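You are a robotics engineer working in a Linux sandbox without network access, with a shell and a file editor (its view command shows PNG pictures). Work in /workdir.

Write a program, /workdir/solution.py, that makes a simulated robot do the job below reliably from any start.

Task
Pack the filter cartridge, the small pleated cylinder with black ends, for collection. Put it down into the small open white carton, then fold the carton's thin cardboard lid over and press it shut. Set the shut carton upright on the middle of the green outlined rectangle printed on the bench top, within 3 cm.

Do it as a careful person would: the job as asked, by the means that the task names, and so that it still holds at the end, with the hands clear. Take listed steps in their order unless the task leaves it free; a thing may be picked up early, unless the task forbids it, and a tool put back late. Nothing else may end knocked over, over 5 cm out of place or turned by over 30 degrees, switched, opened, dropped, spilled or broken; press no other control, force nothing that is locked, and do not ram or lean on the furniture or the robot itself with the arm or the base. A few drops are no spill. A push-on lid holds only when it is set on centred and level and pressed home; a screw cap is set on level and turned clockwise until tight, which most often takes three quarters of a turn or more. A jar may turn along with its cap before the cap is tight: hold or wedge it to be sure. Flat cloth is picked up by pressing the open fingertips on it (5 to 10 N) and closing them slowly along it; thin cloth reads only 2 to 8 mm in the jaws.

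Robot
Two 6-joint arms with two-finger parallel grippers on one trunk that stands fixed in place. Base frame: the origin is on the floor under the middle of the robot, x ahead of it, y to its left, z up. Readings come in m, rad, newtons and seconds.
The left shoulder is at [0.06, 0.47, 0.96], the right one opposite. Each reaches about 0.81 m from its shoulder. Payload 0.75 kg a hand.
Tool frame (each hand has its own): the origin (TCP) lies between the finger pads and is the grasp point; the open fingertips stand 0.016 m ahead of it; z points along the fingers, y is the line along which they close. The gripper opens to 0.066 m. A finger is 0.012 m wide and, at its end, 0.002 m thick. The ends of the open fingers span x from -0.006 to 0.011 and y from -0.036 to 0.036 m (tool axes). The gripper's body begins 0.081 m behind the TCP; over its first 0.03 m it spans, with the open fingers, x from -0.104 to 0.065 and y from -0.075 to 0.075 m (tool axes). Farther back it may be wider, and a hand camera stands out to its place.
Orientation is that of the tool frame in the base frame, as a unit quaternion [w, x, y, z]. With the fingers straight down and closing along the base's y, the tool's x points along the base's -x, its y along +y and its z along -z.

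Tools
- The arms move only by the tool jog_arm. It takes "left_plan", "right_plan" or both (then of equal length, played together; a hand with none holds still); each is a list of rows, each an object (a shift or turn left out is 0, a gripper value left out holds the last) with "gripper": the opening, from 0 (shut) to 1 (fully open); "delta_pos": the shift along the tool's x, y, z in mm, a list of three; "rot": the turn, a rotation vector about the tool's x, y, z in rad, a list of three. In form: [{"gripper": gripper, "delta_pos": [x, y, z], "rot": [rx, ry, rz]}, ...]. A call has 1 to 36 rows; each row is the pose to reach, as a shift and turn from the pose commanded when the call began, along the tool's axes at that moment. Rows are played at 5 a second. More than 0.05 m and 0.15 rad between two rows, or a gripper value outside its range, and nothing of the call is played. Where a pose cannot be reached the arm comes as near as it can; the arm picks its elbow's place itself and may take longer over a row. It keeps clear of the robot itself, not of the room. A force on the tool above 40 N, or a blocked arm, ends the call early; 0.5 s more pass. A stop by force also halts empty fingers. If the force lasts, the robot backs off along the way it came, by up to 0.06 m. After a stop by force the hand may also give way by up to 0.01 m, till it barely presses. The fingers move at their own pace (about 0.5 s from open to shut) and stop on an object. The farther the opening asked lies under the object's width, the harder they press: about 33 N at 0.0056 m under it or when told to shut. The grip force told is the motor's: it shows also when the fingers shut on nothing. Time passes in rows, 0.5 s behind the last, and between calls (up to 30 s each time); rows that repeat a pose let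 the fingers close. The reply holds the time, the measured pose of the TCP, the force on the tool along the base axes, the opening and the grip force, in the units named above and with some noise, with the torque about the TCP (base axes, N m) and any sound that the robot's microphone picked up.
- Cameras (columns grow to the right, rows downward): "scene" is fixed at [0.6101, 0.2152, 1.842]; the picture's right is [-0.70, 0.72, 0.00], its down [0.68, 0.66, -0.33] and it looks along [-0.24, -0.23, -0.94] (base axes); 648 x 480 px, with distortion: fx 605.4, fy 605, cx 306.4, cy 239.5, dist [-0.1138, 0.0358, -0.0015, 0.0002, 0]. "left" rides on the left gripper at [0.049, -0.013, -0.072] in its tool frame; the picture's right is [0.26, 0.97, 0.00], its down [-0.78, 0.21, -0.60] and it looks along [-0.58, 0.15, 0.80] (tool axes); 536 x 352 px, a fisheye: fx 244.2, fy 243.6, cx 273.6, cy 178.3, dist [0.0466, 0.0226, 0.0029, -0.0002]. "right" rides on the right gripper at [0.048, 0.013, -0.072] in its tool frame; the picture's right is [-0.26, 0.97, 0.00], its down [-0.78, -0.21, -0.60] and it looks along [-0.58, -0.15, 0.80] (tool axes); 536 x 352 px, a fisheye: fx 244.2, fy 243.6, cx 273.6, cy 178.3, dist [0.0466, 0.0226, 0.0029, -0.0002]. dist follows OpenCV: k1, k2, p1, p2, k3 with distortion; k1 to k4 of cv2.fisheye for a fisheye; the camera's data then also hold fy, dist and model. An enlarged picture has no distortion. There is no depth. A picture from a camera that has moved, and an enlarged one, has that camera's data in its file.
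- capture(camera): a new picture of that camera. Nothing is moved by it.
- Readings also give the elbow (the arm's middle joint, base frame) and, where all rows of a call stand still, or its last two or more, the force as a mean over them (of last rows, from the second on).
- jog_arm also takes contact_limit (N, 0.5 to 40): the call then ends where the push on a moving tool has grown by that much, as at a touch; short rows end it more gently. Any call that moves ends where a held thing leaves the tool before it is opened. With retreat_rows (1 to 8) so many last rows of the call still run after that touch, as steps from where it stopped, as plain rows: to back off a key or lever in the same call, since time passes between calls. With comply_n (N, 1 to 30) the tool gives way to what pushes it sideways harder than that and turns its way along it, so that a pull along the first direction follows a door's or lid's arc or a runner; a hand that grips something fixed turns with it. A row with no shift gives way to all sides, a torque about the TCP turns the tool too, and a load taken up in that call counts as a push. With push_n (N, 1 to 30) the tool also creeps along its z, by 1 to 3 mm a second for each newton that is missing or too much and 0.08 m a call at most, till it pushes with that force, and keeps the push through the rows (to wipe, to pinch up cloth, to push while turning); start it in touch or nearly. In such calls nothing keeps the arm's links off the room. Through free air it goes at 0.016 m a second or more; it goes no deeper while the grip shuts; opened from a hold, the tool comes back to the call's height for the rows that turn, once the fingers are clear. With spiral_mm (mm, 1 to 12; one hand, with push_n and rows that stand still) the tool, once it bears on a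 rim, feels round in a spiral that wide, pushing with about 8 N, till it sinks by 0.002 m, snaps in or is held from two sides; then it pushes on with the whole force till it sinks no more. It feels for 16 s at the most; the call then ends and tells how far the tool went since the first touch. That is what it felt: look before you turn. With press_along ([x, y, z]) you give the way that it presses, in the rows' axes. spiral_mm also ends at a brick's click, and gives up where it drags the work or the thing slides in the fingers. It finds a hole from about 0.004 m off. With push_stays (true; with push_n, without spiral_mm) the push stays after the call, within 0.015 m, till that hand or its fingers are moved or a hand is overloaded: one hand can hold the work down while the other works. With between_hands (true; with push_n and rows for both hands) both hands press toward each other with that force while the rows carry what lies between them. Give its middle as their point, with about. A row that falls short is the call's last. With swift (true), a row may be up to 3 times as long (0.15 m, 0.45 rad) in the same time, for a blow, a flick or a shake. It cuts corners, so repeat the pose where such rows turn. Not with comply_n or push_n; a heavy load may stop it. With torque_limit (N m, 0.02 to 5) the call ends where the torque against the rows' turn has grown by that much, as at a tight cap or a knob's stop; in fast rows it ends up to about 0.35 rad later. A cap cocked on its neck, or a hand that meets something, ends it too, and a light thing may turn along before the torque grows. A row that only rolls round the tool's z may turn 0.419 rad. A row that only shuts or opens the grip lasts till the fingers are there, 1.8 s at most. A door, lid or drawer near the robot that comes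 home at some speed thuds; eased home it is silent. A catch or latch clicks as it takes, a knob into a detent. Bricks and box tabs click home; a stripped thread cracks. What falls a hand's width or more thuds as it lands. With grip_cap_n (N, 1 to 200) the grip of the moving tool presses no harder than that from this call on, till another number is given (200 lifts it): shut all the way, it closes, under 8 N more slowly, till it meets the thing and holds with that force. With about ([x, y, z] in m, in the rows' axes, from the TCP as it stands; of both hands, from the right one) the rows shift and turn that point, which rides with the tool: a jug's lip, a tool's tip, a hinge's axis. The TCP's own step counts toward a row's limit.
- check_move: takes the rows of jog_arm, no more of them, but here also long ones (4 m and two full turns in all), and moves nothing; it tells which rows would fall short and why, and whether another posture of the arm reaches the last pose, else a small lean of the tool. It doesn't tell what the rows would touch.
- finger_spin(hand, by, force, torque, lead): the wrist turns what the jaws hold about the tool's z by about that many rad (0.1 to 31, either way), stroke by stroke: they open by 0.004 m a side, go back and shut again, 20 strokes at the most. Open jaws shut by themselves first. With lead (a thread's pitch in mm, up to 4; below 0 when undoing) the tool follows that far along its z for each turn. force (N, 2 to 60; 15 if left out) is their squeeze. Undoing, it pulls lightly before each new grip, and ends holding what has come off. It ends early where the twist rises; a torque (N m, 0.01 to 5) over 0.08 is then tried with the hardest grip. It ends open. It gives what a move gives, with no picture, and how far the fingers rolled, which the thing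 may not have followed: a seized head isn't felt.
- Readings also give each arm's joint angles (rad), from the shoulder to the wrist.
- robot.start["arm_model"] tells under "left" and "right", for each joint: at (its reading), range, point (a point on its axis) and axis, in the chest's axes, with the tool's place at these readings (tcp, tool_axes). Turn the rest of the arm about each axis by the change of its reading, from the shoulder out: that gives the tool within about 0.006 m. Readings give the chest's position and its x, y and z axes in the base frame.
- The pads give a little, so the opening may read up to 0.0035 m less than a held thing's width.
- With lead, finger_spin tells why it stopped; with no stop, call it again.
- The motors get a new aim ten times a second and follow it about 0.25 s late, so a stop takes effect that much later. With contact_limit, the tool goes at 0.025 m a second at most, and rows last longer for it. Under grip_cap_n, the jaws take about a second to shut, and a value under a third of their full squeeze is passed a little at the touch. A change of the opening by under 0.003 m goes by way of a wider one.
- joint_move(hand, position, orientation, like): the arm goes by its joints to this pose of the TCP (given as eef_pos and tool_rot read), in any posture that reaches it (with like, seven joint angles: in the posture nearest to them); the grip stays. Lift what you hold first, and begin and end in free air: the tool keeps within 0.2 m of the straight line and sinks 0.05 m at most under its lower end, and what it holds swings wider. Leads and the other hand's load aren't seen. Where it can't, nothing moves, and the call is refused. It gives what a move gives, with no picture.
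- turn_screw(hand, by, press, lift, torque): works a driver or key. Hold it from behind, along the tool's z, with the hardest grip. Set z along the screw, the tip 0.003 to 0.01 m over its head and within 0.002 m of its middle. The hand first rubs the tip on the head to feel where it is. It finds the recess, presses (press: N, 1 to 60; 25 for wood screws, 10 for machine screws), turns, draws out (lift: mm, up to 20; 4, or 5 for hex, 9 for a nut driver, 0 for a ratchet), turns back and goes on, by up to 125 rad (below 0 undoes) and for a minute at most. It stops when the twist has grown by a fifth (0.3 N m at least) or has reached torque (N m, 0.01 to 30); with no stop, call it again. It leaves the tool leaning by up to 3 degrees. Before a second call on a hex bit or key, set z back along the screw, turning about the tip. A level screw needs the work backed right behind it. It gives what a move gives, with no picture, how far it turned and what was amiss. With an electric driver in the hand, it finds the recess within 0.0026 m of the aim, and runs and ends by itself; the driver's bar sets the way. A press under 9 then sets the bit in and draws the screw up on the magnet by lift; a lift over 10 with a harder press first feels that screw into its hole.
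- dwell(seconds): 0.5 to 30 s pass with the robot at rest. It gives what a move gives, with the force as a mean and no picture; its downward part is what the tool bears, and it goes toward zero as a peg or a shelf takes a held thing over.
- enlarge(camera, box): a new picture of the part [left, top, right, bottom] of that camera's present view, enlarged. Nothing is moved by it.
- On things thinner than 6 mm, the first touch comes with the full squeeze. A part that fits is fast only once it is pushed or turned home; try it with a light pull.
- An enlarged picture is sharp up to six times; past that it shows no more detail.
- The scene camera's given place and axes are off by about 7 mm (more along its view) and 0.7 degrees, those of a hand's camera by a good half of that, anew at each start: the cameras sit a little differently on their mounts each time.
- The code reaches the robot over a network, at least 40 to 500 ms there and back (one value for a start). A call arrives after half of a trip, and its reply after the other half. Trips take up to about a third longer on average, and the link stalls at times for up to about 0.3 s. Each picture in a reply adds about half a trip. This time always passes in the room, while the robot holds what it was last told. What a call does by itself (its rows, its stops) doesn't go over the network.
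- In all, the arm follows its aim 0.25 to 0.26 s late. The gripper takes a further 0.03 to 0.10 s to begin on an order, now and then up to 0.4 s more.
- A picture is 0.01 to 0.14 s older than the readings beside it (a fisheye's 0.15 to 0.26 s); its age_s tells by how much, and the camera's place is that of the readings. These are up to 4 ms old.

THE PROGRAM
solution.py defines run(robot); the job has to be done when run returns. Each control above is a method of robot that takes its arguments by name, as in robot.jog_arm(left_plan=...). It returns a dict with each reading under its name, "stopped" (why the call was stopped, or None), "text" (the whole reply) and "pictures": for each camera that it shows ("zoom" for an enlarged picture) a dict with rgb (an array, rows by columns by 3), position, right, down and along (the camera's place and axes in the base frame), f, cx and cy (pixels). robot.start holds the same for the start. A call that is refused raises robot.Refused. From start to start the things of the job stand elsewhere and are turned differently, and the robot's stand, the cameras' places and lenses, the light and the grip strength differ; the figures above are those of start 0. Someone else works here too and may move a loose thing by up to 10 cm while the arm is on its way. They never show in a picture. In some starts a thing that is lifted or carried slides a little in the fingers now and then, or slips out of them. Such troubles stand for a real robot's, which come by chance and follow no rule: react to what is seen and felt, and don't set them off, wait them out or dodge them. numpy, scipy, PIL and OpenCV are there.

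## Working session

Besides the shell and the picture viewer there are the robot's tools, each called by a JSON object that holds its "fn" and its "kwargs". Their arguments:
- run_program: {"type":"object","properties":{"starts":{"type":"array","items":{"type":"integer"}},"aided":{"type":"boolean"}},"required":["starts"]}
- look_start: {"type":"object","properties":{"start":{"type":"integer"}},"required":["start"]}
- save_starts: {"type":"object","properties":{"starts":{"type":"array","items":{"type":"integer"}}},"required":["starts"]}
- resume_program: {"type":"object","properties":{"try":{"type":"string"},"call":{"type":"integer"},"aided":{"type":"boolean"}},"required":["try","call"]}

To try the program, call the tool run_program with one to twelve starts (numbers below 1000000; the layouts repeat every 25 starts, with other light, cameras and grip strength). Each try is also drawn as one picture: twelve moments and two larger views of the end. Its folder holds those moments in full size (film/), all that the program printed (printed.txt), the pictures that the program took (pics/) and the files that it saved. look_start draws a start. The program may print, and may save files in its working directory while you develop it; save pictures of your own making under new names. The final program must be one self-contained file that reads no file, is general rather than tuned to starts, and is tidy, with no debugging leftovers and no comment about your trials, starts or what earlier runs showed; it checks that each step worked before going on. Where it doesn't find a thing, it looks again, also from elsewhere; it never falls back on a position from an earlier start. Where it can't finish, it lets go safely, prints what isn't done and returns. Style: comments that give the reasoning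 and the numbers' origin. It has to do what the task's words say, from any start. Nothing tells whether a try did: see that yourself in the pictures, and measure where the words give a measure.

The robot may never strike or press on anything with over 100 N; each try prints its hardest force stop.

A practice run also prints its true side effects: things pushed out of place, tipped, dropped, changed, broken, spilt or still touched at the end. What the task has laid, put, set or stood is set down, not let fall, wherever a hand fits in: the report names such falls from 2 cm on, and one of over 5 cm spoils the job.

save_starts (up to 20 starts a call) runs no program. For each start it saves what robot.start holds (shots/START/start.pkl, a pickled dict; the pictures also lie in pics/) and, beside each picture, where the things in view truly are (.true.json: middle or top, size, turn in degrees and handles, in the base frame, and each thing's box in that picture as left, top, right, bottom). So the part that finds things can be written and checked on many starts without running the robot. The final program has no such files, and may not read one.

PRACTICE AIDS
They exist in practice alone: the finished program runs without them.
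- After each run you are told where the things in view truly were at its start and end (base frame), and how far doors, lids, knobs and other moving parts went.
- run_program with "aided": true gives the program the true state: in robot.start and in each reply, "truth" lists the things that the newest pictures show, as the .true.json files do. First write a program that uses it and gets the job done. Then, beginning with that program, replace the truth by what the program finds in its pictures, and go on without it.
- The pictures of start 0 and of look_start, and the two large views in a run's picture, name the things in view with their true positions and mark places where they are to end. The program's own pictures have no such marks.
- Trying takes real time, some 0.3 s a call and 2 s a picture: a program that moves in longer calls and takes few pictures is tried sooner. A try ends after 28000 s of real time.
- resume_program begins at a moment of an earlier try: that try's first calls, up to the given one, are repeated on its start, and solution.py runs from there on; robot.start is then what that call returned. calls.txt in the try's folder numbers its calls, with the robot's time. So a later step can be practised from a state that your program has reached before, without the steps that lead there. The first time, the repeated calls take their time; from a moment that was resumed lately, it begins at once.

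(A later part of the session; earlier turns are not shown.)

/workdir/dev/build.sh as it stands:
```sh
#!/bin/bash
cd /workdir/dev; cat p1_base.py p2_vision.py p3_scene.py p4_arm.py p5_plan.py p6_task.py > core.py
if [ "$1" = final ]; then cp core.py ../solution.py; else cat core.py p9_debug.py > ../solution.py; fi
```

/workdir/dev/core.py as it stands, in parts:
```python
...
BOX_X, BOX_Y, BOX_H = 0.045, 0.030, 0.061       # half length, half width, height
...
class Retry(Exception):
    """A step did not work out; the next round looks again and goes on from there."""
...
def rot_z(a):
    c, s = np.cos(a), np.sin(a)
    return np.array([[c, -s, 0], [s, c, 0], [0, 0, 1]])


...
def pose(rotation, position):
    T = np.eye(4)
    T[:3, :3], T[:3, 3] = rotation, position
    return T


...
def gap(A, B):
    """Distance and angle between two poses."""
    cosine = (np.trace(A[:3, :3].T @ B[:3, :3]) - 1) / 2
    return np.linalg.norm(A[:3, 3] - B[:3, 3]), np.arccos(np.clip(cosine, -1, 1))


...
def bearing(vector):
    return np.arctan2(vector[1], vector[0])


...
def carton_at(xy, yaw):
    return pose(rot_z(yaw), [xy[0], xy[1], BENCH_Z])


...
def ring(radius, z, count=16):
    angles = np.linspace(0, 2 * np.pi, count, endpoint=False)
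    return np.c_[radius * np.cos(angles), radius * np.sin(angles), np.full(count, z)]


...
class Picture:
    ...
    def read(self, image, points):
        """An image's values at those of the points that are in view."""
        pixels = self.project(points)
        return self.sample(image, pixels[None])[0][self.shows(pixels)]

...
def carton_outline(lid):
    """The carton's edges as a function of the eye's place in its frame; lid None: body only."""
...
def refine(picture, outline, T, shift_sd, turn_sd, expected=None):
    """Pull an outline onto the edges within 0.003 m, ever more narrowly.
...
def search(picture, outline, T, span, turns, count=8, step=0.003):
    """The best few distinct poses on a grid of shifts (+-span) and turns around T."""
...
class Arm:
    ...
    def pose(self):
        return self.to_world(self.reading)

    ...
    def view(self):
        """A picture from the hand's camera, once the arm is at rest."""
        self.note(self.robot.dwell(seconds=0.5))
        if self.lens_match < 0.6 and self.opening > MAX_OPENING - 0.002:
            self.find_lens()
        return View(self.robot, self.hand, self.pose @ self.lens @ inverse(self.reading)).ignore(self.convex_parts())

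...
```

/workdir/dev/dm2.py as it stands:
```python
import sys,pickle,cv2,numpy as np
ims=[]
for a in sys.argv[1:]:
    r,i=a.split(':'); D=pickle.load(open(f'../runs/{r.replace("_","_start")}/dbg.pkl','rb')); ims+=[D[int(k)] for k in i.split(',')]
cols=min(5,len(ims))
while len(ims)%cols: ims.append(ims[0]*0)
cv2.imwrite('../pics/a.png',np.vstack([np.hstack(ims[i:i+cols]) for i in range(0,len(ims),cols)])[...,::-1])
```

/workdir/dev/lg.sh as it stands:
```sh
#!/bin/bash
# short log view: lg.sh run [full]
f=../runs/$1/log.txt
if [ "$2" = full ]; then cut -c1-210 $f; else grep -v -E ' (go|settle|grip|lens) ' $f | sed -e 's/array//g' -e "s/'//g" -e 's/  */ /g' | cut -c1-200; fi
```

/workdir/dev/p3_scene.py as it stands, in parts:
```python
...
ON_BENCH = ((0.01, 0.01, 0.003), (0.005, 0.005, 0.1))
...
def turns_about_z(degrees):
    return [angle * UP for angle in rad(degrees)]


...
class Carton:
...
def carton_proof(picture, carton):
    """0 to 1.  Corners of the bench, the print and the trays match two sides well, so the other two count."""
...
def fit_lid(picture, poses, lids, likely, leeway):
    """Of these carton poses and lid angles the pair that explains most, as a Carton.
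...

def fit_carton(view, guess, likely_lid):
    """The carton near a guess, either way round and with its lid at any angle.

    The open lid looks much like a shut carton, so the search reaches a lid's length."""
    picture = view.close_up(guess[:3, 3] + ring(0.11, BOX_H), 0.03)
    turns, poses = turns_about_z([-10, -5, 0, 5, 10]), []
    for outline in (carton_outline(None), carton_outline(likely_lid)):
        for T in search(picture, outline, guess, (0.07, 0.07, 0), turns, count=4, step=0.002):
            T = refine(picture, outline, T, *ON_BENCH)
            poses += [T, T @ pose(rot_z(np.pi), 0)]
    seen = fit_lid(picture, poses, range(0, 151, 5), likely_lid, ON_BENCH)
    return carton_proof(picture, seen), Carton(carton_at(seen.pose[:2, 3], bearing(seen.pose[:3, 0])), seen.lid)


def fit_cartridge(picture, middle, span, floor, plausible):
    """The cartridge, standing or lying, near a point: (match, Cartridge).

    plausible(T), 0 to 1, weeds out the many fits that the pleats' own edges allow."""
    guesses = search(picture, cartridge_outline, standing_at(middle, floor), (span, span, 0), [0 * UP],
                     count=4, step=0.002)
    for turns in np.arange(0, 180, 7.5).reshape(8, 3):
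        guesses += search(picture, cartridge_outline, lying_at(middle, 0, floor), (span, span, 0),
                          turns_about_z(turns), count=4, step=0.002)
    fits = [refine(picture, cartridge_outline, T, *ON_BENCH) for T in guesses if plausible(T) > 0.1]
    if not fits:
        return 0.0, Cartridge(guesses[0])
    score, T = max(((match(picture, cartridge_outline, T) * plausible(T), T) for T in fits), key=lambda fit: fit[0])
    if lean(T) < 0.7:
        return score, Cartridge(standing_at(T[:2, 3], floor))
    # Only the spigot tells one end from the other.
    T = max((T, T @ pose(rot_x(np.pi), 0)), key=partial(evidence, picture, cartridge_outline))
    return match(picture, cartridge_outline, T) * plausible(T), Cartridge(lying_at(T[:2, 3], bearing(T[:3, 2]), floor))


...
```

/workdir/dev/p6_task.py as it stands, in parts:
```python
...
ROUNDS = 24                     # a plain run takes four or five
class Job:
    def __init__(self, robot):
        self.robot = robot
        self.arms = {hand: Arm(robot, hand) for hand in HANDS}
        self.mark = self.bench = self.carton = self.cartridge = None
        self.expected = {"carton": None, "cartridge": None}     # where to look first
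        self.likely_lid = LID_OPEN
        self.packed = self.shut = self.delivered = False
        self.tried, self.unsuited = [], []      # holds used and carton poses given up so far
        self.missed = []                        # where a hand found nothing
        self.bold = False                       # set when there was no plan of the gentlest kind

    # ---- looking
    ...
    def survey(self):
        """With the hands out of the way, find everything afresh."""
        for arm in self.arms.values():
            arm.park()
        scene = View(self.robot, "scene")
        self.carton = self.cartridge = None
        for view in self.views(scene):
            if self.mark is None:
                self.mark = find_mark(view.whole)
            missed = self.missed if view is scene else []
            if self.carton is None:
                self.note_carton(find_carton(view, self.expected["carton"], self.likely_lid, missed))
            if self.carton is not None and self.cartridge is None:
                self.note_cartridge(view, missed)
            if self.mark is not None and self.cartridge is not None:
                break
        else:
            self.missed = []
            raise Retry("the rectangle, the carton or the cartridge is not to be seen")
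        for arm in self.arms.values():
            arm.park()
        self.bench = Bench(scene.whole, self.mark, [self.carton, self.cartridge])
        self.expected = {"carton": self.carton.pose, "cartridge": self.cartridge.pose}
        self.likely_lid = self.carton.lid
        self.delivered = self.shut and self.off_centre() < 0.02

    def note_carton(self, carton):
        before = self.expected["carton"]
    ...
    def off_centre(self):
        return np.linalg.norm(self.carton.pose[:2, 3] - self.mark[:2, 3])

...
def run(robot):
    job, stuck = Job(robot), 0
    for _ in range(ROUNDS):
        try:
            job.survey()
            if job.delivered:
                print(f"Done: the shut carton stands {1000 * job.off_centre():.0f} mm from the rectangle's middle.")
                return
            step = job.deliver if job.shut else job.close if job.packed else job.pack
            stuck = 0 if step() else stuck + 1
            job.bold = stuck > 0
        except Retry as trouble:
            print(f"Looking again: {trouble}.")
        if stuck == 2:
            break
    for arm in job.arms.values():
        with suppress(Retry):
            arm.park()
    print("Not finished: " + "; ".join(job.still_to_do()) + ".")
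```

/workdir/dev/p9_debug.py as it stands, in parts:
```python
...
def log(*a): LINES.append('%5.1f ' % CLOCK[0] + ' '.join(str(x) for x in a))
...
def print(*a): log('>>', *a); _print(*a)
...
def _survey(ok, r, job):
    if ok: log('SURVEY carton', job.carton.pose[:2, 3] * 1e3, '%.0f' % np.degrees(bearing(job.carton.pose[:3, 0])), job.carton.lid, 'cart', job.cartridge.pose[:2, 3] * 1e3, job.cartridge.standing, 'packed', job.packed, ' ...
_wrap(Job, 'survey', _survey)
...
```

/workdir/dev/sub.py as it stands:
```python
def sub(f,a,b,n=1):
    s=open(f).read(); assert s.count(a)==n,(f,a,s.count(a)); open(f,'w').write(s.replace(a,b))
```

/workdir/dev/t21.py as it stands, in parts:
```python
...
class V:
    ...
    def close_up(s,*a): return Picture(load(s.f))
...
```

View /workdir/pics/a.png

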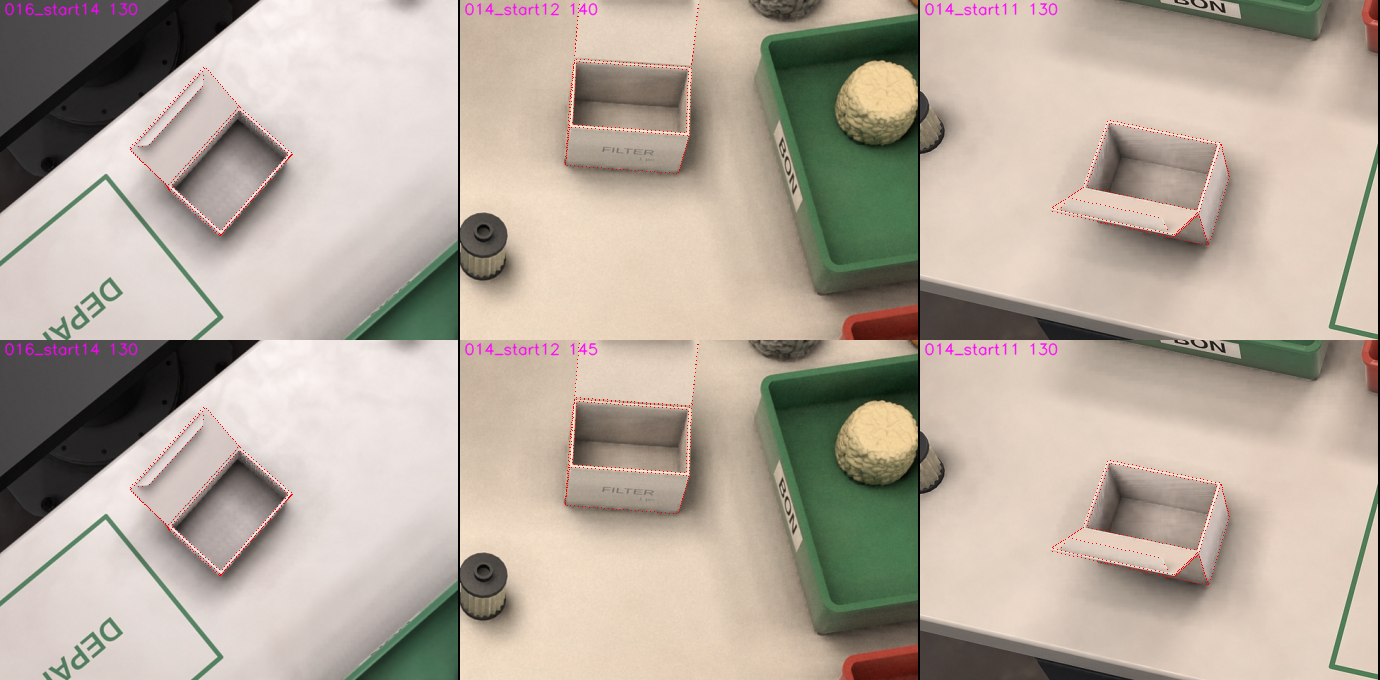

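```bash
cd /workdir/dev; export OMP_NUM_THREADS=1 OPENBLAS_NUM_THREADS=1; python - <<'E'
from sub import sub
s=open('p3_scene.py').read()
a=s.index('def fit_carton'); b=s.index('def fit_cartridge')
new='''def fit_carton(view, guess, likely_lid):
    """The carton near a guess, either way round and with its lid at any angle: (proof, Carton).

    The open lid looks much like a shut carton, so the search reaches a lid's length."""
    for _ in range(2):
        picture = view.close_up(guess[:3, 3] + ring(0.11, BOX_H), 0.03)
        turns, poses = turns_about_z([-10, -5, 0, 5, 10]), []
        for outline in (carton_outline(None), carton_outline(likely_lid)):
            for T in search(picture, outline, guess, (0.07, 0.07, 0), turns, count=4, step=0.002):
                T = refine(picture, outline, T, *ON_BENCH)
                poses += [T, T @ pose(rot_z(np.pi), 0)]
        seen = fit_lid(picture, poses, range(0, 151, 5), likely_lid, ON_BENCH)
        proof, found = carton_proof(picture, seen), carton_at(seen.pose[:2, 3], bearing(seen.pose[:3, 0]))
        if proof < 0.3 or gap(found, guess)[0] < 0.04:
            break
        guess = found                             # the lid may have been out of the enlargement
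    return proof, Carton(found, seen.lid)


'''
open('p3_scene.py','w').write(s[:a]+new+s[b:])
sub('p6_task.py','''        """With the hands out of the way, find everything afresh."""''','''        """With the hands out of the way, find everything afresh.  Tells whether all was found."""''')
sub('p6_task.py','''            self.missed = []
            raise Retry("the rectangle, the carton or the cartridge is not to be seen")
''','''            print("The rectangle, the carton or the cartridge is not to be seen.")
            self.missed = []
            return False
''')
sub('p6_task.py','''        self.delivered = self.shut and self.off_centre() < 0.02
''','''        self.delivered = self.shut and self.off_centre() < 0.02
        return True
''')
sub('p6_task.py','''    job, stuck = Job(robot), 0
    for _ in range(ROUNDS):
        try:
            job.survey()
            if job.delivered:
                print(f"Done: the shut carton stands {1000 * job.off_centre():.0f} mm from the rectangle's middle.")
                return
            step = job.deliver if job.shut else job.close if job.packed else job.pack
            stuck = 0 if step() else stuck + 1
            job.bold = stuck > 0
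        except Retry as trouble:
            print(f"Looking again: {trouble}.")
        if stuck == 2:
            break
''','''    job, idle = Job(robot), 0       # idle: rounds in a row that found nothing to do
    for _ in range(ROUNDS):
        try:
            seen = job.survey()
            if seen and job.delivered:
                print(f"Done: the shut carton stands {1000 * job.off_centre():.0f} mm from the rectangle's middle.")
                return
            step = job.deliver if job.shut else job.close if job.packed else job.pack
            idle = 0 if seen and step() else idle + 1
            job.bold = seen and idle > 0
        except Retry as trouble:
            print(f"Looking again: {trouble}.")
        if idle == 3:
            break
''')
sub('p9_debug.py',"    if ok: log('SURVEY","    if r: log('SURVEY")
E
./build.sh; grep -h in_hand ../runs/01[3-7]*/log.txt | tr -d '[]' | awk '{printf "%s:%.0f,%.0f,%.0f/%.0f,%.0f,%.0f  ", $4,$5,$6,$7,$8,$9,$10} END {print ""}' | fold -w 200; grep -h ' ! ' ../runs/0*/log.txt | grep -v click | cut -c1-200 | sort | uniq -c | sort -rn | head; grep -n survey s1.py
```

```text
0.52:-2,1,0/-2,-6,-0  0.55:0,0,-0/-0,0,-0  0.62:-4,0,1/-2,-8,-1  0.59:-4,-0,1/-1,-8,-1  0.65:1,-2,-0/0,0,0  0.62:1,-2,-0/0,0,0  0.53:-5,1,0/-2,-9,-1  0.52:-1,-0,-1/0,-0,0  0.61:1,0,-0/0,0,0  0.58:1,0,
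-0/0,0,0  0.60:0,1,-0/0,-0,0  0.57:0,2,-1/0,-0,0  0.62:1,-1,-1/0,0,0  0.62:0,-1,-1/0,0,0  0.58:-0,-1,-0/0,-0,0  0.56:-0,-1,-1/0,-0,0  0.65:-0,-0,-0/-0,0,-0  0.62:-0,-0,-0/0,0,0  0.60:-2,2,-0/-2,-6,-1 
 0.62:-2,1,0/-2,-6,-1  0.47:0,1,3/0,-0,0  0.44:1,1,3/-0,-0,0  0.59:0,-0,-1/0,1,0  0.59:1,-0,-1/0,1,0  0.59:0,-0,-0/0,0,0  0.64:0,-0,-0/0,0,0  0.46:-1,-1,-1/0,-0,0  0.47:-0,-1,-1/0,0,0  0.51:-1,1,-0/-0
,0,-0  0.52:-0,1,-1/0,0,-0  0.57:-0,1,-0/0,-0,0  0.57:0,0,-0/-0,-0,-0  0.62:0,0,-0/-0,0,-0  0.63:1,0,-1/-0,0,-0  0.55:0,1,-0/-0,0,0  0.53:0,1,-1/-0,0,-0  0.61:1,-1,-1/0,0,0  0.61:1,-1,-1/0,0,0  0.61:1
,2,-0/-0,-0,-0  0.65:0,1,0/-0,-0,-0  0.62:-2,1,1/-0,5,-0  0.60:-2,0,1/-0,5,-0  0.66:0,-0,-0/-1,2,-0  0.65:1,-0,0/-1,2,-0  0.58:0,2,-1/0,-0,0  0.58:0,1,-0/-0,-0,-0  0.63:1,0,0/0,0,0  0.63:1,0,-0/0,0,0 
 0.62:-0,-0,-0/-0,0,-0  0.63:-0,-0,-0/-0,-0,-0  0.63:1,-1,-0/0,0,0  0.62:0,-1,-0/-0,0,-0  0.54:0,-1,-0/0,0,0  0.54:0,-1,-0/0,0,0  0.51:0,0,-0/-0,0,-0  0.52:-0,-0,-0/-0,0,-0  
```

{"fn": "run_program", "kwargs": {"starts": [70,50,51,53,55,57,65,66,68,69,71,73]}}

```text
start 70: the program ran to its end; ended at 240 s after 161 calls; force stops 0; side effects: none; picture: runs/018_start70/film.png
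truly, at the start (base frame, m): filter cartridge middle [0.398, 0.122, 0.955], turned -119.0 degrees; small white carton top [0.48, -0.01, 0.934], turned -130.0 degrees; small white carton lid middle [0.519, -0.042, 1.016], turned to 130.0 degrees (shut 0.0, open 150.0); small white carton middle [0.48, -0.01, 0.96], turned -130.0 degrees; green pick-up mark top [0.465, -0.165, 0.93], turned -90.0 degrees; pass tray middle [0.649, 0.09, 0.955], turned -90.0 degrees; round dummy cheese middle [0.659, 0.135, 0.954], turned -90.0 degrees; ash grey dummy cheese middle [0.619, 0.265, 0.947], turned -90.0 degrees; top right drawer middle [0.529, 0.005, 0.798], slid to 0.0 (shut 0.0, open 0.38); undersized dummy cheese middle [0.649, -0.11, 0.947], turned -90.0 degrees; reject tray middle [0.649, -0.15, 0.955], turned -90.0 degrees
truly, at the end (base frame, m): small white carton lid middle [0.471, -0.167, 0.992], turned to -0.0 degrees (shut 0.0, open 150.0); small white carton middle [0.469, -0.166, 0.96], turned 59.0 degrees; green pick-up mark top [0.465, -0.165, 0.93], turned -90.0 degrees; round dummy cheese middle [0.634, 0.54, 0.963], turned -90.0 degrees; tall white dummy cheese middle [0.609, 0.69, 0.959], turned -90.0 degrees; ash grey dummy cheese middle [0.619, 0.265, 0.947], turned -90.0 degrees; wire rack middle [0.684, 0.47, 0.936], turned -89.0 degrees
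truly, parts that move: small white carton lid turns from 0 (shut) to 150 (open) degrees: 130 at the start, -0 to 131 on the way, -0 at the end; top right drawer slides from 0 (shut) to 380 (open) mm: 0 at the start, 0 to 0 on the way, 0 at the end; second right drawer slides from 0 (shut) to 380 (open) mm: 0 at the start, 0 to 0 on the way, 0 at the end
Moving the carton with the right hand.
Moving the carton with the left hand.
Putting the cartridge in with the left hand.
Moving the carton with the left hand.
Folding the lid over.
Setting the carton on the rectangle.
Done: the shut carton stands 5 mm from the rectangle's middle.

start 50: the program ran to its end; ended at 226 s after 147 calls; force stops 0; side effects: none; picture: runs/018_start50/film.png
truly, at the start (base frame, m): filter cartridge middle [0.499, 0.205, 0.955], turned 3.0 degrees; small white carton top [0.51, 0.08, 0.934], turned -58.0 degrees; small white carton lid middle [0.553, 0.106, 1.016], turned to 130.0 degrees (shut 0.0, open 150.0); small white carton middle [0.51, 0.08, 0.96], turned -58.0 degrees; green pick-up mark top [0.515, -0.115, 0.93], turned -90.0 degrees
truly, at the end (base frame, m): small white carton lid middle [0.521, -0.116, 0.992], turned to -0.0 degrees (shut 0.0, open 150.0); small white carton middle [0.521, -0.114, 0.96], turned 2.0 degrees
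truly, parts that move: small white carton lid turns from 0 (shut) to 150 (open) degrees: 130 at the start, -0 to 140.2 on the way, -0 at the end; top right drawer slides from 0 (shut) to 380 (open) mm: 0 at the start, 0 to 0 on the way, 0 at the end; second right drawer slides from 0 (shut) to 380 (open) mm: 0 at the start, 0 to 0 on the way, 0 at the end
Moving the carton with the left hand.
Looking again: the left hand does not find the carton where it was.
Moving the carton with the left hand.
Putting the cartridge in with the left hand.
Moving the carton with the left hand.
Folding the lid over.
Setting the carton on the rectangle.
Done: the shut carton stands 6 mm from the rectangle's middle.

start 51: the program ran to its end; ended at 178 s after 104 calls; force stops 0; side effects: none; picture: runs/018_start51/film.png
truly, at the start (base frame, m): filter cartridge middle [0.394, 0.149, 0.955], turned 145.0 degrees; small white carton top [0.299, 0.048, 0.934], turned -74.0 degrees; small white carton lid middle [0.347, 0.062, 1.016], turned to 130.0 degrees (shut 0.0, open 150.0); small white carton middle [0.299, 0.048, 0.96], turned -74.0 degrees; green pick-up mark top [0.365, -0.165, 0.93], turned -90.0 degrees; undersized dummy cheese middle [0.546, -0.11, 0.947], turned -90.0 degrees; reject tray middle [0.546, -0.15, 0.955], turned -90.0 degrees; pass tray middle [0.546, 0.09, 0.955], turned -90.0 degrees; round dummy cheese middle [0.556, 0.135, 0.954], turned -90.0 degrees; ash grey dummy cheese middle [0.516, 0.265, 0.947], turned -90.0 degrees; top right drawer middle [0.429, 0.005, 0.798], slid to 0.0 (shut 0.0, open 0.38)
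truly, at the end (base frame, m): small white carton top [0.37, -0.163, 0.934], turned 74.0 degrees; small white carton lid middle [0.371, -0.164, 0.992], turned to -0.0 degrees (shut 0.0, open 150.0); small white carton middle [0.37, -0.163, 0.96], turned 74.0 degrees; green pick-up mark top [0.365, -0.165, 0.93], turned -90.0 degrees; round dummy cheese middle [0.531, 0.54, 0.963], turned -90.0 degrees; wire rack middle [0.581, 0.47, 0.936], turned -89.0 degrees; ash grey dummy cheese middle [0.516, 0.265, 0.947], turned -90.0 degrees; round dummy cheese middle [0.631, 0.535, 0.962], turned -60.0 degrees
truly, parts that move: small white carton lid turns from 0 (shut) to 150 (open) degrees: 130 at the start, -0 to 130 on the way, -0 at the end; top right drawer slides from 0 (shut) to 380 (open) mm: 0 at the start, 0 to 0 on the way, 0 at the end; second right drawer slides from 0 (shut) to 380 (open) mm: 0 at the start, 0 to 0 on the way, 0 at the end
Moving the carton with the left hand.
Putting the cartridge in with the left hand.
Folding the lid over.
Setting the carton on the rectangle.
Done: the shut carton stands 6 mm from the rectangle's middle.

start 53: the program ran to its end; ended at 182 s after 120 calls; force stops 0; side effects: none; picture: runs/018_start53/film.png
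truly, at the start (base frame, m): filter cartridge middle [0.552, 0.32, 0.955], turned -120.0 degrees; small white carton top [0.517, 0.084, 0.934], turned 60.0 degrees; small white carton lid middle [0.473, 0.109, 1.016], turned to 130.0 degrees (shut 0.0, open 150.0); small white carton middle [0.517, 0.084, 0.96], turned 60.0 degrees; green pick-up mark top [0.415, -0.015, 0.93], turned -90.0 degrees; top right drawer middle [0.479, 0.155, 0.798], slid to 0.0 (shut 0.0, open 0.38)
truly, at the end (base frame, m): small white carton top [0.417, -0.013, 0.934], turned 88.0 degrees; small white carton lid middle [0.419, -0.013, 0.992], turned to -0.0 degrees (shut 0.0, open 150.0); small white carton middle [0.417, -0.013, 0.96], turned 88.0 degrees; green pick-up mark top [0.415, -0.015, 0.93], turned -90.0 degrees; ash grey dummy cheese middle [0.655, 0.415, 0.947], turned -90.0 degrees
truly, parts that move: small white carton lid turns from 0 (shut) to 150 (open) degrees: 130 at the start, -0 to 130.3 on the way, -0 at the end; top right drawer slides from 0 (shut) to 380 (open) mm: 0 at the start, 0 to 0 on the way, 0 at the end; second right drawer slides from 0 (shut) to 380 (open) mm: 0 at the start, 0 to 0 on the way, 0 at the end; gauge power key slides from 0 (shut) to 2 (open) mm: -0 at the start, -0 to -0 on the way, -0 at the end
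Moving the carton with the right hand.
Putting the cartridge in with the left hand.
Folding the lid over.
Setting the carton on the rectangle.
Done: the shut carton stands 4 mm from the rectangle's middle.

start 55: the program ran to its end; ended at 158 s after 110 calls; force stops 0; side effects: none; picture: runs/018_start55/film.png
truly, at the start (base frame, m): filter cartridge middle [0.352, 0.31, 0.955], turned -146.0 degrees; small white carton top [0.339, 0.14, 0.934], turned -30.0 degrees; small white carton lid middle [0.364, 0.183, 1.016], turned to 130.0 degrees (shut 0.0, open 150.0); small white carton middle [0.339, 0.14, 0.96], turned -30.0 degrees; green pick-up mark top [0.415, -0.115, 0.93], turned -90.0 degrees; ash grey dummy cheese middle [0.568, 0.315, 0.947], turned -90.0 degrees; round dummy cheese middle [0.608, 0.185, 0.954], turned -90.0 degrees; round dummy cheese middle [0.583, 0.59, 0.963], turned -90.0 degrees; pass tray middle [0.598, 0.14, 0.955], turned -90.0 degrees; wire rack middle [0.633, 0.52, 0.936], turned -89.0 degrees; flat orange dummy cheese middle [0.698, 0.3, 0.944], turned -90.0 degrees
truly, at the end (base frame, m): small white carton top [0.42, -0.114, 0.934], turned 72.0 degrees; small white carton lid middle [0.422, -0.115, 0.992], turned to -0.0 degrees (shut 0.0, open 150.0); small white carton middle [0.42, -0.114, 0.96], turned 72.0 degrees; green pick-up mark top [0.415, -0.115, 0.93], turned -90.0 degrees; round dummy cheese middle [0.583, 0.59, 0.963], turned -90.0 degrees; ash grey dummy cheese middle [0.568, 0.315, 0.947], turned -90.0 degrees; wire rack middle [0.633, 0.52, 0.936], turned -89.0 degrees
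truly, parts that move: small white carton lid turns from 0 (shut) to 150 (open) degrees: 130 at the start, -0 to 130.1 on the way, -0 at the end; top right drawer slides from 0 (shut) to 380 (open) mm: 0 at the start, 0 to 0 on the way, 0 at the end; second right drawer slides from 0 (shut) to 380 (open) mm: 0 at the start, 0 to 0 on the way, 0 at the end
Moving the carton with the left hand.
Putting the cartridge in with the left hand.
Folding the lid over.
Setting the carton on the rectangle.
Done: the shut carton stands 6 mm from the rectangle's middle.

start 57: the program ran to its end; ended at 197 s after 117 calls; force stops 0; side effects: none; picture: runs/018_start57/film.png
truly, at the start (base frame, m): filter cartridge middle [0.363, 0.228, 0.955], turned -45.0 degrees; small white carton top [0.38, 0.12, 0.934], turned -24.0 degrees; small white carton lid middle [0.401, 0.166, 1.016], turned to 130.0 degrees (shut 0.0, open 150.0); small white carton middle [0.38, 0.12, 0.96], turned -24.0 degrees; green pick-up mark top [0.365, -0.165, 0.93], turned -90.0 degrees; ash grey dummy cheese middle [0.57, 0.302, 0.947], turned -90.0 degrees; round dummy cheese middle [0.61, 0.172, 0.954], turned -90.0 degrees; pass tray middle [0.6, 0.127, 0.955], turned -90.0 degrees; top right drawer middle [0.429, 0.005, 0.798], slid to 0.0 (shut 0.0, open 0.38)
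truly, at the end (base frame, m): small white carton top [0.369, -0.165, 0.934], turned 74.0 degrees; small white carton lid middle [0.371, -0.166, 0.992], turned to -0.0 degrees (shut 0.0, open 150.0); small white carton middle [0.369, -0.165, 0.96], turned 74.0 degrees; green pick-up mark top [0.365, -0.165, 0.93], turned -90.0 degrees; round dummy cheese middle [0.585, 0.577, 0.963], turned -90.0 degrees; ash grey dummy cheese middle [0.57, 0.302, 0.947], turned -90.0 degrees; wire rack middle [0.635, 0.507, 0.936], turned -89.0 degrees; tall white dummy cheese middle [0.56, 0.727, 0.959], turned -90.0 degrees
truly, parts that move: small white carton lid turns from 0 (shut) to 150 (open) degrees: 130 at the start, -0 to 130.2 on the way, -0 at the end; top right drawer slides from 0 (shut) to 380 (open) mm: 0 at the start, 0 to 0 on the way, 0 at the end; second right drawer slides from 0 (shut) to 380 (open) mm: 0 at the start, 0 to 0 on the way, 0 at the end
Moving the carton with the left hand.
Putting the cartridge in with the left hand.
Folding the lid over.
Setting the carton on the rectangle.
Done: the shut carton stands 7 mm from the rectangle's middle.

start 65: the program ran to its end; ended at 187 s after 123 calls; force stops 0; side effects: none; picture: runs/018_start65/film.png
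truly, at the start (base frame, m): filter cartridge middle [0.357, 0.262, 0.955], turned 127.0 degrees; small white carton top [0.452, -0.002, 0.934], turned -118.0 degrees; small white carton lid middle [0.496, -0.026, 1.016], turned to 130.0 degrees (shut 0.0, open 150.0); small white carton middle [0.452, -0.002, 0.96], turned -118.0 degrees; green pick-up mark top [0.365, -0.065, 0.93], turned -90.0 degrees; reject tray middle [0.6, -0.076, 0.955], turned -90.0 degrees; undersized dummy cheese middle [0.6, -0.036, 0.947], turned -90.0 degrees; top right drawer middle [0.429, 0.105, 0.798], slid to 0.0 (shut 0.0, open 0.38); pass tray middle [0.6, 0.164, 0.955], turned -90.0 degrees; round dummy cheese middle [0.61, 0.209, 0.954], turned -90.0 degrees; ash grey dummy cheese middle [0.57, 0.339, 0.947], turned -90.0 degrees
truly, at the end (base frame, m): small white carton top [0.365, -0.065, 0.934], turned 104.0 degrees; small white carton lid middle [0.367, -0.065, 0.992], turned to -0.0 degrees (shut 0.0, open 150.0); small white carton middle [0.365, -0.065, 0.96], turned 104.0 degrees; green pick-up mark top [0.365, -0.065, 0.93], turned -90.0 degrees; ash grey dummy cheese middle [0.57, 0.339, 0.947], turned -90.0 degrees; round dummy cheese middle [0.585, 0.614, 0.963], turned -90.0 degrees; wire rack middle [0.635, 0.544, 0.936], turned -89.0 degrees; tall white dummy cheese middle [0.56, 0.764, 0.959], turned -90.0 degrees
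truly, parts that move: small white carton lid turns from 0 (shut) to 150 (open) degrees: 130 at the start, -0 to 130.1 on the way, -0 at the end; top right drawer slides from 0 (shut) to 380 (open) mm: 0 at the start, 0 to 0 on the way, 0 at the end; second right drawer slides from 0 (shut) to 380 (open) mm: 0 at the start, 0 to 0 on the way, 0 at the end; cell lamp switch turns from 0 (shut) to 90 (open) degrees: 90 at the start, 90 to 90 on the way, 90 at the end
Moving the carton with the left hand.
Looking again: the left hand does not find the carton where it was.
Moving the carton with the left hand.
Putting the cartridge in with the left hand.
Folding the lid over.
Setting the carton on the rectangle.
Done: the shut carton stands 1 mm from the rectangle's middle.

start 66: the program ran to its end; ended at 671 s after 309 calls; force stops 0; side effects: small carton is still touched; picture: runs/018_start66/film.png
truly, at the start (base frame, m): filter cartridge middle [0.397, 0.133, 0.955], turned 79.0 degrees; small white carton top [0.466, 0.034, 0.934], turned -171.0 degrees; small white carton lid middle [0.474, -0.016, 1.016], turned to 130.0 degrees (shut 0.0, open 150.0); small white carton middle [0.466, 0.034, 0.96], turned -171.0 degrees; green pick-up mark top [0.415, -0.115, 0.93], turned -90.0 degrees; reject tray middle [0.603, -0.1, 0.955], turned -90.0 degrees; undersized dummy cheese middle [0.603, -0.06, 0.947], turned -90.0 degrees; pass tray middle [0.603, 0.14, 0.955], turned -90.0 degrees; round dummy cheese middle [0.613, 0.185, 0.954], turned -90.0 degrees; ash grey dummy cheese middle [0.573, 0.315, 0.947], turned -90.0 degrees; top right drawer middle [0.479, 0.055, 0.798], slid to 0.0 (shut 0.0, open 0.38)
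truly, at the end (base frame, m): filter cartridge middle [0.277, 0.462, 1.143], turned 118.0 degrees; small white carton lid middle [0.346, 0.464, 1.188], turned to 135.1 degrees (shut 0.0, open 150.0); small white carton middle [0.286, 0.466, 1.142], turned -94.0 degrees; green pick-up mark top [0.415, -0.115, 0.93], turned -90.0 degrees; round dummy cheese middle [0.588, 0.59, 0.963], turned -90.0 degrees; ash grey dummy cheese middle [0.573, 0.315, 0.947], turned -90.0 degrees; wire rack middle [0.638, 0.52, 0.936], turned -89.0 degrees; tall white dummy cheese middle [0.563, 0.74, 0.959], turned -90.0 degrees
truly, parts that move: small white carton lid turns from 0 (shut) to 150 (open) degrees: 130 at the start, 130 to 135.1 on the way, 135.1 at the end; top right drawer slides from 0 (shut) to 380 (open) mm: 0 at the start, 0 to 0 on the way, 0 at the end; second right drawer slides from 0 (shut) to 380 (open) mm: 0 at the start, 0 to 0 on the way, 0 at the end
Moving the carton with the left hand.
Putting the cartridge in with the left hand.
Moving the carton with the right hand.
Looking again: the right hand does not find the carton where it was.
The rectangle, the carton or the cartridge is not to be seen.
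Moving the carton with the left hand.
Looking again: the left hand does not find the carton where it was.
The rectangle, the carton or the cartridge is not to be seen.
Moving the carton with the right hand.
Looking again: the right hand does not find the carton where it was.
The rectangle, the carton or the cartridge is not to be seen.
Not finished: the lid is not shut; the carton is not on the middle of the rectangle.

start 68: the program ran to its end; ended at 156 s after 99 calls; force stops 0; side effects: none; picture: runs/018_start68/film.png
truly, at the start (base frame, m): filter cartridge middle [0.295, 0.178, 0.955], turned 17.0 degrees; small white carton top [0.322, -0.065, 0.934], turned 81.0 degrees; small white carton lid middle [0.272, -0.057, 1.016], turned to 130.0 degrees (shut 0.0, open 150.0); small white carton middle [0.322, -0.065, 0.96], turned 81.0 degrees; green pick-up mark top [0.365, -0.265, 0.93], turned -90.0 degrees; round dummy cheese middle [0.543, 0.44, 0.963], turned -90.0 degrees; tall white dummy cheese middle [0.518, 0.59, 0.959], turned -90.0 degrees; undersized dummy cheese middle [0.558, -0.21, 0.947], turned -90.0 degrees; reject tray middle [0.558, -0.25, 0.955], turned -90.0 degrees; pass tray middle [0.558, -0.01, 0.955], turned -90.0 degrees; wire rack middle [0.593, 0.37, 0.936], turned -89.0 degrees; top right drawer middle [0.429, -0.095, 0.798], slid to 0.0 (shut 0.0, open 0.38); round dummy cheese middle [0.643, 0.435, 0.962], turned -60.0 degrees; round dummy cheese middle [0.568, 0.035, 0.954], turned -90.0 degrees; ash grey dummy cheese middle [0.528, 0.165, 0.947], turned -90.0 degrees
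truly, at the end (base frame, m): small white carton top [0.37, -0.264, 0.934], turned 59.0 degrees; small white carton lid middle [0.371, -0.265, 0.992], turned to -0.0 degrees (shut 0.0, open 150.0); small white carton middle [0.37, -0.264, 0.96], turned 59.0 degrees; green pick-up mark top [0.365, -0.265, 0.93], turned -90.0 degrees; round dummy cheese middle [0.543, 0.44, 0.963], turned -90.0 degrees; tall white dummy cheese middle [0.518, 0.59, 0.959], turned -90.0 degrees; wire rack middle [0.593, 0.37, 0.936], turned -89.0 degrees; reject tray middle [0.558, -0.25, 0.955], turned -90.0 degrees; round dummy cheese middle [0.643, 0.435, 0.962], turned -60.0 degrees; undersized dummy cheese middle [0.558, -0.21, 0.947], turned -90.0 degrees; ash grey dummy cheese middle [0.528, 0.165, 0.947], turned -90.0 degrees
truly, parts that move: small white carton lid turns from 0 (shut) to 150 (open) degrees: 130 at the start, -0 to 130.2 on the way, -0 at the end; top right drawer slides from 0 (shut) to 380 (open) mm: 0 at the start, 0 to 0 on the way, 0 at the end; second right drawer slides from 0 (shut) to 380 (open) mm: 0 at the start, 0 to 0 on the way, 0 at the end
Moving the carton with the right hand.
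Putting the cartridge in with the left hand.
Folding the lid over.
Setting the carton on the rectangle.
Done: the shut carton stands 4 mm from the rectangle's middle.

start 69: the program ran to its end; ended at 172 s after 109 calls; force stops 0; side effects: none; picture: runs/018_start69/film.png
truly, at the start (base frame, m): filter cartridge middle [0.347, 0.213, 0.955], turned -59.0 degrees; small white carton lid middle [0.469, 0.158, 1.016], turned to 130.0 degrees (shut 0.0, open 150.0); small white carton middle [0.454, 0.11, 0.96], turned -18.0 degrees; green pick-up mark top [0.415, -0.215, 0.93], turned -90.0 degrees; ash grey dummy cheese middle [0.581, 0.215, 0.947], turned -90.0 degrees; undersized dummy cheese middle [0.611, -0.16, 0.947], turned -90.0 degrees; top right drawer middle [0.479, -0.045, 0.798], slid to 0.0 (shut 0.0, open 0.38); pass tray middle [0.611, 0.04, 0.955], turned -90.0 degrees; reject tray middle [0.611, -0.2, 0.955], turned -90.0 degrees; round dummy cheese middle [0.621, 0.085, 0.954], turned -90.0 degrees
truly, at the end (base frame, m): small white carton top [0.417, -0.214, 0.934], turned 74.0 degrees; small white carton lid middle [0.419, -0.214, 0.992], turned to -0.0 degrees (shut 0.0, open 150.0); small white carton middle [0.417, -0.214, 0.96], turned 74.0 degrees; green pick-up mark top [0.415, -0.215, 0.93], turned -90.0 degrees; round dummy cheese middle [0.596, 0.49, 0.963], turned -90.0 degrees; tall white dummy cheese middle [0.571, 0.64, 0.959], turned -90.0 degrees; wire rack middle [0.646, 0.42, 0.936], turned -89.0 degrees; ash grey dummy cheese middle [0.581, 0.215, 0.947], turned -90.0 degrees; round dummy cheese middle [0.696, 0.485, 0.962], turned -60.0 degrees
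truly, parts that move: small white carton lid turns from 0 (shut) to 150 (open) degrees: 130 at the start, -0 to 130.2 on the way, -0 at the end; top right drawer slides from 0 (shut) to 380 (open) mm: 0 at the start, 0 to 0 on the way, 0 at the end; second right drawer slides from 0 (shut) to 380 (open) mm: 0 at the start, 0 to 0 on the way, 0 at the end
Moving the carton with the left hand.
Putting the cartridge in with the left hand.
Folding the lid over.
Setting the carton on the rectangle.
Done: the shut carton stands 4 mm from the rectangle's middle.

start 71: the program ran to its end; ended at 158 s after 109 calls; force stops 0; side effects: none; picture: runs/018_start71/film.png
truly, at the start (base frame, m): filter cartridge middle [0.28, 0.019, 0.955], turned 35.0 degrees; small white carton top [0.418, 0.078, 0.934], turned 118.0 degrees; small white carton lid middle [0.374, 0.054, 1.016], turned to 130.0 degrees (shut 0.0, open 150.0); small white carton middle [0.418, 0.078, 0.96], turned 118.0 degrees; green pick-up mark top [0.365, -0.165, 0.93], turned -90.0 degrees; undersized dummy cheese middle [0.6, -0.135, 0.947], turned -90.0 degrees; ash grey dummy cheese middle [0.57, 0.24, 0.947], turned -90.0 degrees; reject tray middle [0.6, -0.175, 0.955], turned -90.0 degrees; top right drawer middle [0.429, 0.005, 0.798], slid to 0.0 (shut 0.0, open 0.38); round dummy cheese middle [0.61, 0.11, 0.954], turned -90.0 degrees; pass tray middle [0.6, 0.065, 0.955], turned -90.0 degrees
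truly, at the end (base frame, m): small white carton top [0.361, -0.168, 0.934], turned 76.0 degrees; small white carton lid middle [0.362, -0.168, 0.992], turned to -0.0 degrees (shut 0.0, open 150.0); small white carton middle [0.361, -0.168, 0.96], turned 76.0 degrees; green pick-up mark top [0.365, -0.165, 0.93], turned -90.0 degrees; round dummy cheese middle [0.585, 0.515, 0.963], turned -90.0 degrees; tall white dummy cheese middle [0.56, 0.665, 0.959], turned -90.0 degrees; wire rack middle [0.635, 0.445, 0.936], turned -89.0 degrees; ash grey dummy cheese middle [0.57, 0.24, 0.947], turned -90.0 degrees; round dummy cheese middle [0.685, 0.51, 0.962], turned -60.0 degrees
truly, parts that move: small white carton lid turns from 0 (shut) to 150 (open) degrees: 130 at the start, -0 to 130.2 on the way, -0 at the end; top right drawer slides from 0 (shut) to 380 (open) mm: 0 at the start, 0 to 0 on the way, 0 at the end; second right drawer slides from 0 (shut) to 380 (open) mm: 0 at the start, 0 to 0 on the way, 0 at the end
Moving the carton with the left hand.
Putting the cartridge in with the left hand.
Folding the lid over.
Setting the carton on the rectangle.
Done: the shut carton stands 5 mm from the rectangle's middle.

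start 73: the program ran to its end; ended at 212 s after 160 calls; force stops 0; side effects: none; picture: runs/018_start73/film.png
truly, at the start (base frame, m): filter cartridge middle [0.325, 0.148, 0.955], turned -62.0 degrees; small white carton top [0.296, 0.075, 0.934], turned -5.0 degrees; small white carton lid middle [0.3, 0.125, 1.016], turned to 130.0 degrees (shut 0.0, open 150.0); small white carton middle [0.296, 0.075, 0.96], turned -5.0 degrees; green pick-up mark top [0.365, -0.165, 0.93], turned -90.0 degrees; ash grey dummy cheese middle [0.515, 0.265, 0.947], turned -90.0 degrees; round dummy cheese middle [0.555, 0.135, 0.954], turned -90.0 degrees; pass tray middle [0.545, 0.09, 0.955], turned -90.0 degrees; flat orange dummy cheese middle [0.645, 0.25, 0.944], turned -90.0 degrees; top right drawer middle [0.429, 0.005, 0.798], slid to 0.0 (shut 0.0, open 0.38); undersized dummy cheese middle [0.545, -0.11, 0.947], turned -90.0 degrees; wire rack middle [0.58, 0.47, 0.936], turned -89.0 degrees
truly, at the end (base frame, m): small white carton top [0.365, -0.17, 0.934], turned 74.0 degrees; small white carton lid middle [0.366, -0.17, 0.992], turned to -0.0 degrees (shut 0.0, open 150.0); small white carton middle [0.365, -0.17, 0.96], turned 74.0 degrees; green pick-up mark top [0.365, -0.165, 0.93], turned -90.0 degrees; round dummy cheese middle [0.53, 0.54, 0.963], turned -90.0 degrees; wire rack middle [0.58, 0.47, 0.936], turned -89.0 degrees; tall white dummy cheese middle [0.505, 0.69, 0.959], turned -90.0 degrees; ash grey dummy cheese middle [0.515, 0.265, 0.947], turned -90.0 degrees; round dummy cheese middle [0.63, 0.535, 0.962], turned -60.0 degrees
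truly, parts that move: small white carton lid turns from 0 (shut) to 150 (open) degrees: 130 at the start, -0 to 130 on the way, -0 at the end; top right drawer slides from 0 (shut) to 380 (open) mm: 0 at the start, 0 to 0 on the way, 0 at the end; second right drawer slides from 0 (shut) to 380 (open) mm: 0 at the start, 0 to 0 on the way, 0 at the end
Putting the cartridge in with the left hand.
Looking again: the left hand does not find the cartridge where it was.
Moving the carton with the left hand.
Putting the cartridge in with the left hand.
Folding the lid over.
Setting the carton on the rectangle.
Done: the shut carton stands 4 mm from the rectangle's middle.
```

```bash
cd /workdir/dev; ./lg.sh 018_start66 full | awk '/Putting/{f=1} f' | head -42; ls ../runs/018_start66/film | tr '\n' ' '; python dm2.py 018_66:6,7,8,9,10,11,12,13
```

```text
 58.3 >> Putting the cartridge in with the left hand.
 69.4 aim 6 left cartridge True 0.70 d [7.7 2.3 1.8] shift [ 5.8 19.3  4.8] twist [-2.1  1.8 -0. ]
 72.2 go left at [ 409.1  150.  1009.9] err [ 1.5  1.7 -1.1] F [ 4 -4  7] op 65.8 
 72.2 settle left at [ 409.1  150.  1009.9] err [ 1.5  1.7 -1.1] F [ 4 -4  7] op 65.8 
 73.5 aim 7 left cartridge True 0.68 d [-0.   0.9  1.2] shift [ 5.9 18.5  3.6] twist [-2.1  2.  -0.2]
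 76.5 go left at [408.1 148.5 970. ] err [ 0.6  0.1 -3. ] F [ 4 -4  6] op 65.8 
 78.4 grip left at [407.8 148.9 967.8] err [ 0.3  0.5 -5.2] F [-2  3  4] op 32.4 
 87.5 go left at [ 398.4  406.2 1049.2] err [ 0.6 -2.   1.4] F [-14   3 -10] op 32.4 
 88.8 settle left at [ 398.   407.3 1047.5] err [ 0.2 -0.9 -0.3] F [ 4 -2  7] op 32.4 
 90.1 in_hand 8 0.49 [ 0.1  0.2 -0.6] [-0.1  0.4 -1.9]
 90.1 aim 9 left carton True 0.69 d [ 1.6 -3.6 -3.8] shift [13.  20.6  7. ] twist [-1.4  6.1  1.1]
 92.8 go left at [ 398.   409.2 1041.8] err [0.1 1.2 1.5] F [14 -3  6] op 32.4 
 92.8 settle left at [ 398.   409.2 1041.8] err [0.1 1.2 1.5] F [14 -3  6] op 32.4 
 94.0 in_hand 10 0.49 [ 0.3  0.4 -0.4] [-0.1  0.1 -1.7]
 94.0 aim 11 left carton True 0.56 d [ 1.8 -0.5 -0.5] shift [11.6 21.3  7.5] twist [-1.5  6.3  1.2]
 96.4 go left at [ 398.1  408.5 1039.4] err [ 0.1  0.8 -1.1] F [-13   5  -7] op 32.4 
 99.5 go left at [400.5 406.6 976.4] err [ 2.5 -1.1  6.9] F [ 3 -1 20] op 32.6 
100.8 grip left at [400.4 407.9 973.3] err [2.4 0.2 3.8] F [ 6 -2 13] op 41.8 
103.2 go left at [ 399.   406.  1030.9] err [ 1.  -1.7  1.4] F [ -1   0 -10] op 41.8 
112.6 grip left at [ 312.4  491.5 1169.3] err [0.8 0.2 1.8] F [-6 -1 -6] op 42.2 
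112.6 fit_lid 12 25 0.06
112.6 fit_lid 13 35 0.39
112.6 fit_lid 14 45 0.04
112.6 fit_lid 15 30 0.15
112.6 fit_lid 16 35 0.40
112.6 fit_lid 17 35 0.40
112.6 fit_lid 18 25 0.11
112.6 fit_lid 19 35 0.39
112.6 fit_lid 20 25 0.11
142.2 grip left at [ 313.   491.7 1169.8] err [1.4 0.4 2.3] F [-2  0 -2] op 43.2 
142.2 SURVEY carton [ 278.4 -157.1] -90 35 cart [ 278.4 -157.1] True packed True shut False mark [421.6 -98.2] 
142.2 plan carton 2 189 0.1s None
142.2 plan carton 2 1117 0.1s ('right', 'w60', 'tilt 58', 'cost 0.4', 'to', array([420.,  40.]), '-105', 'n', 17, 'h 16')
142.2 >> Moving the carton with the right hand.
147.7 lens right 0.63 [ 1.3  3.6 -3.4]
147.7 aim 21 right carton False 0.24 d [-17.8   4.1   0.8] shift [0. 0. 0.] twist [0. 0. 0.]
147.7 >> Looking again: the right hand does not find the carton where it was.
150.5 grip left at [ 313.1  491.7 1169.7] err [1.5 0.4 2.2] F [-1  0 -1] op 43.4 
154.4 fit_lid 22 35 0.39
154.4 fit_lid 23 35 0.40
154.4 fit_lid 24 35 0.38
154.4 fit_lid 25 35 0.39
00_0s.png 01_27s.png 02_66s.png 03_93s.png 04_134s.png 05_166s.png 06_234s.png 07_291s.png 08_390s.png 09_471s.png 10_608s.png 11_671s.png 
```

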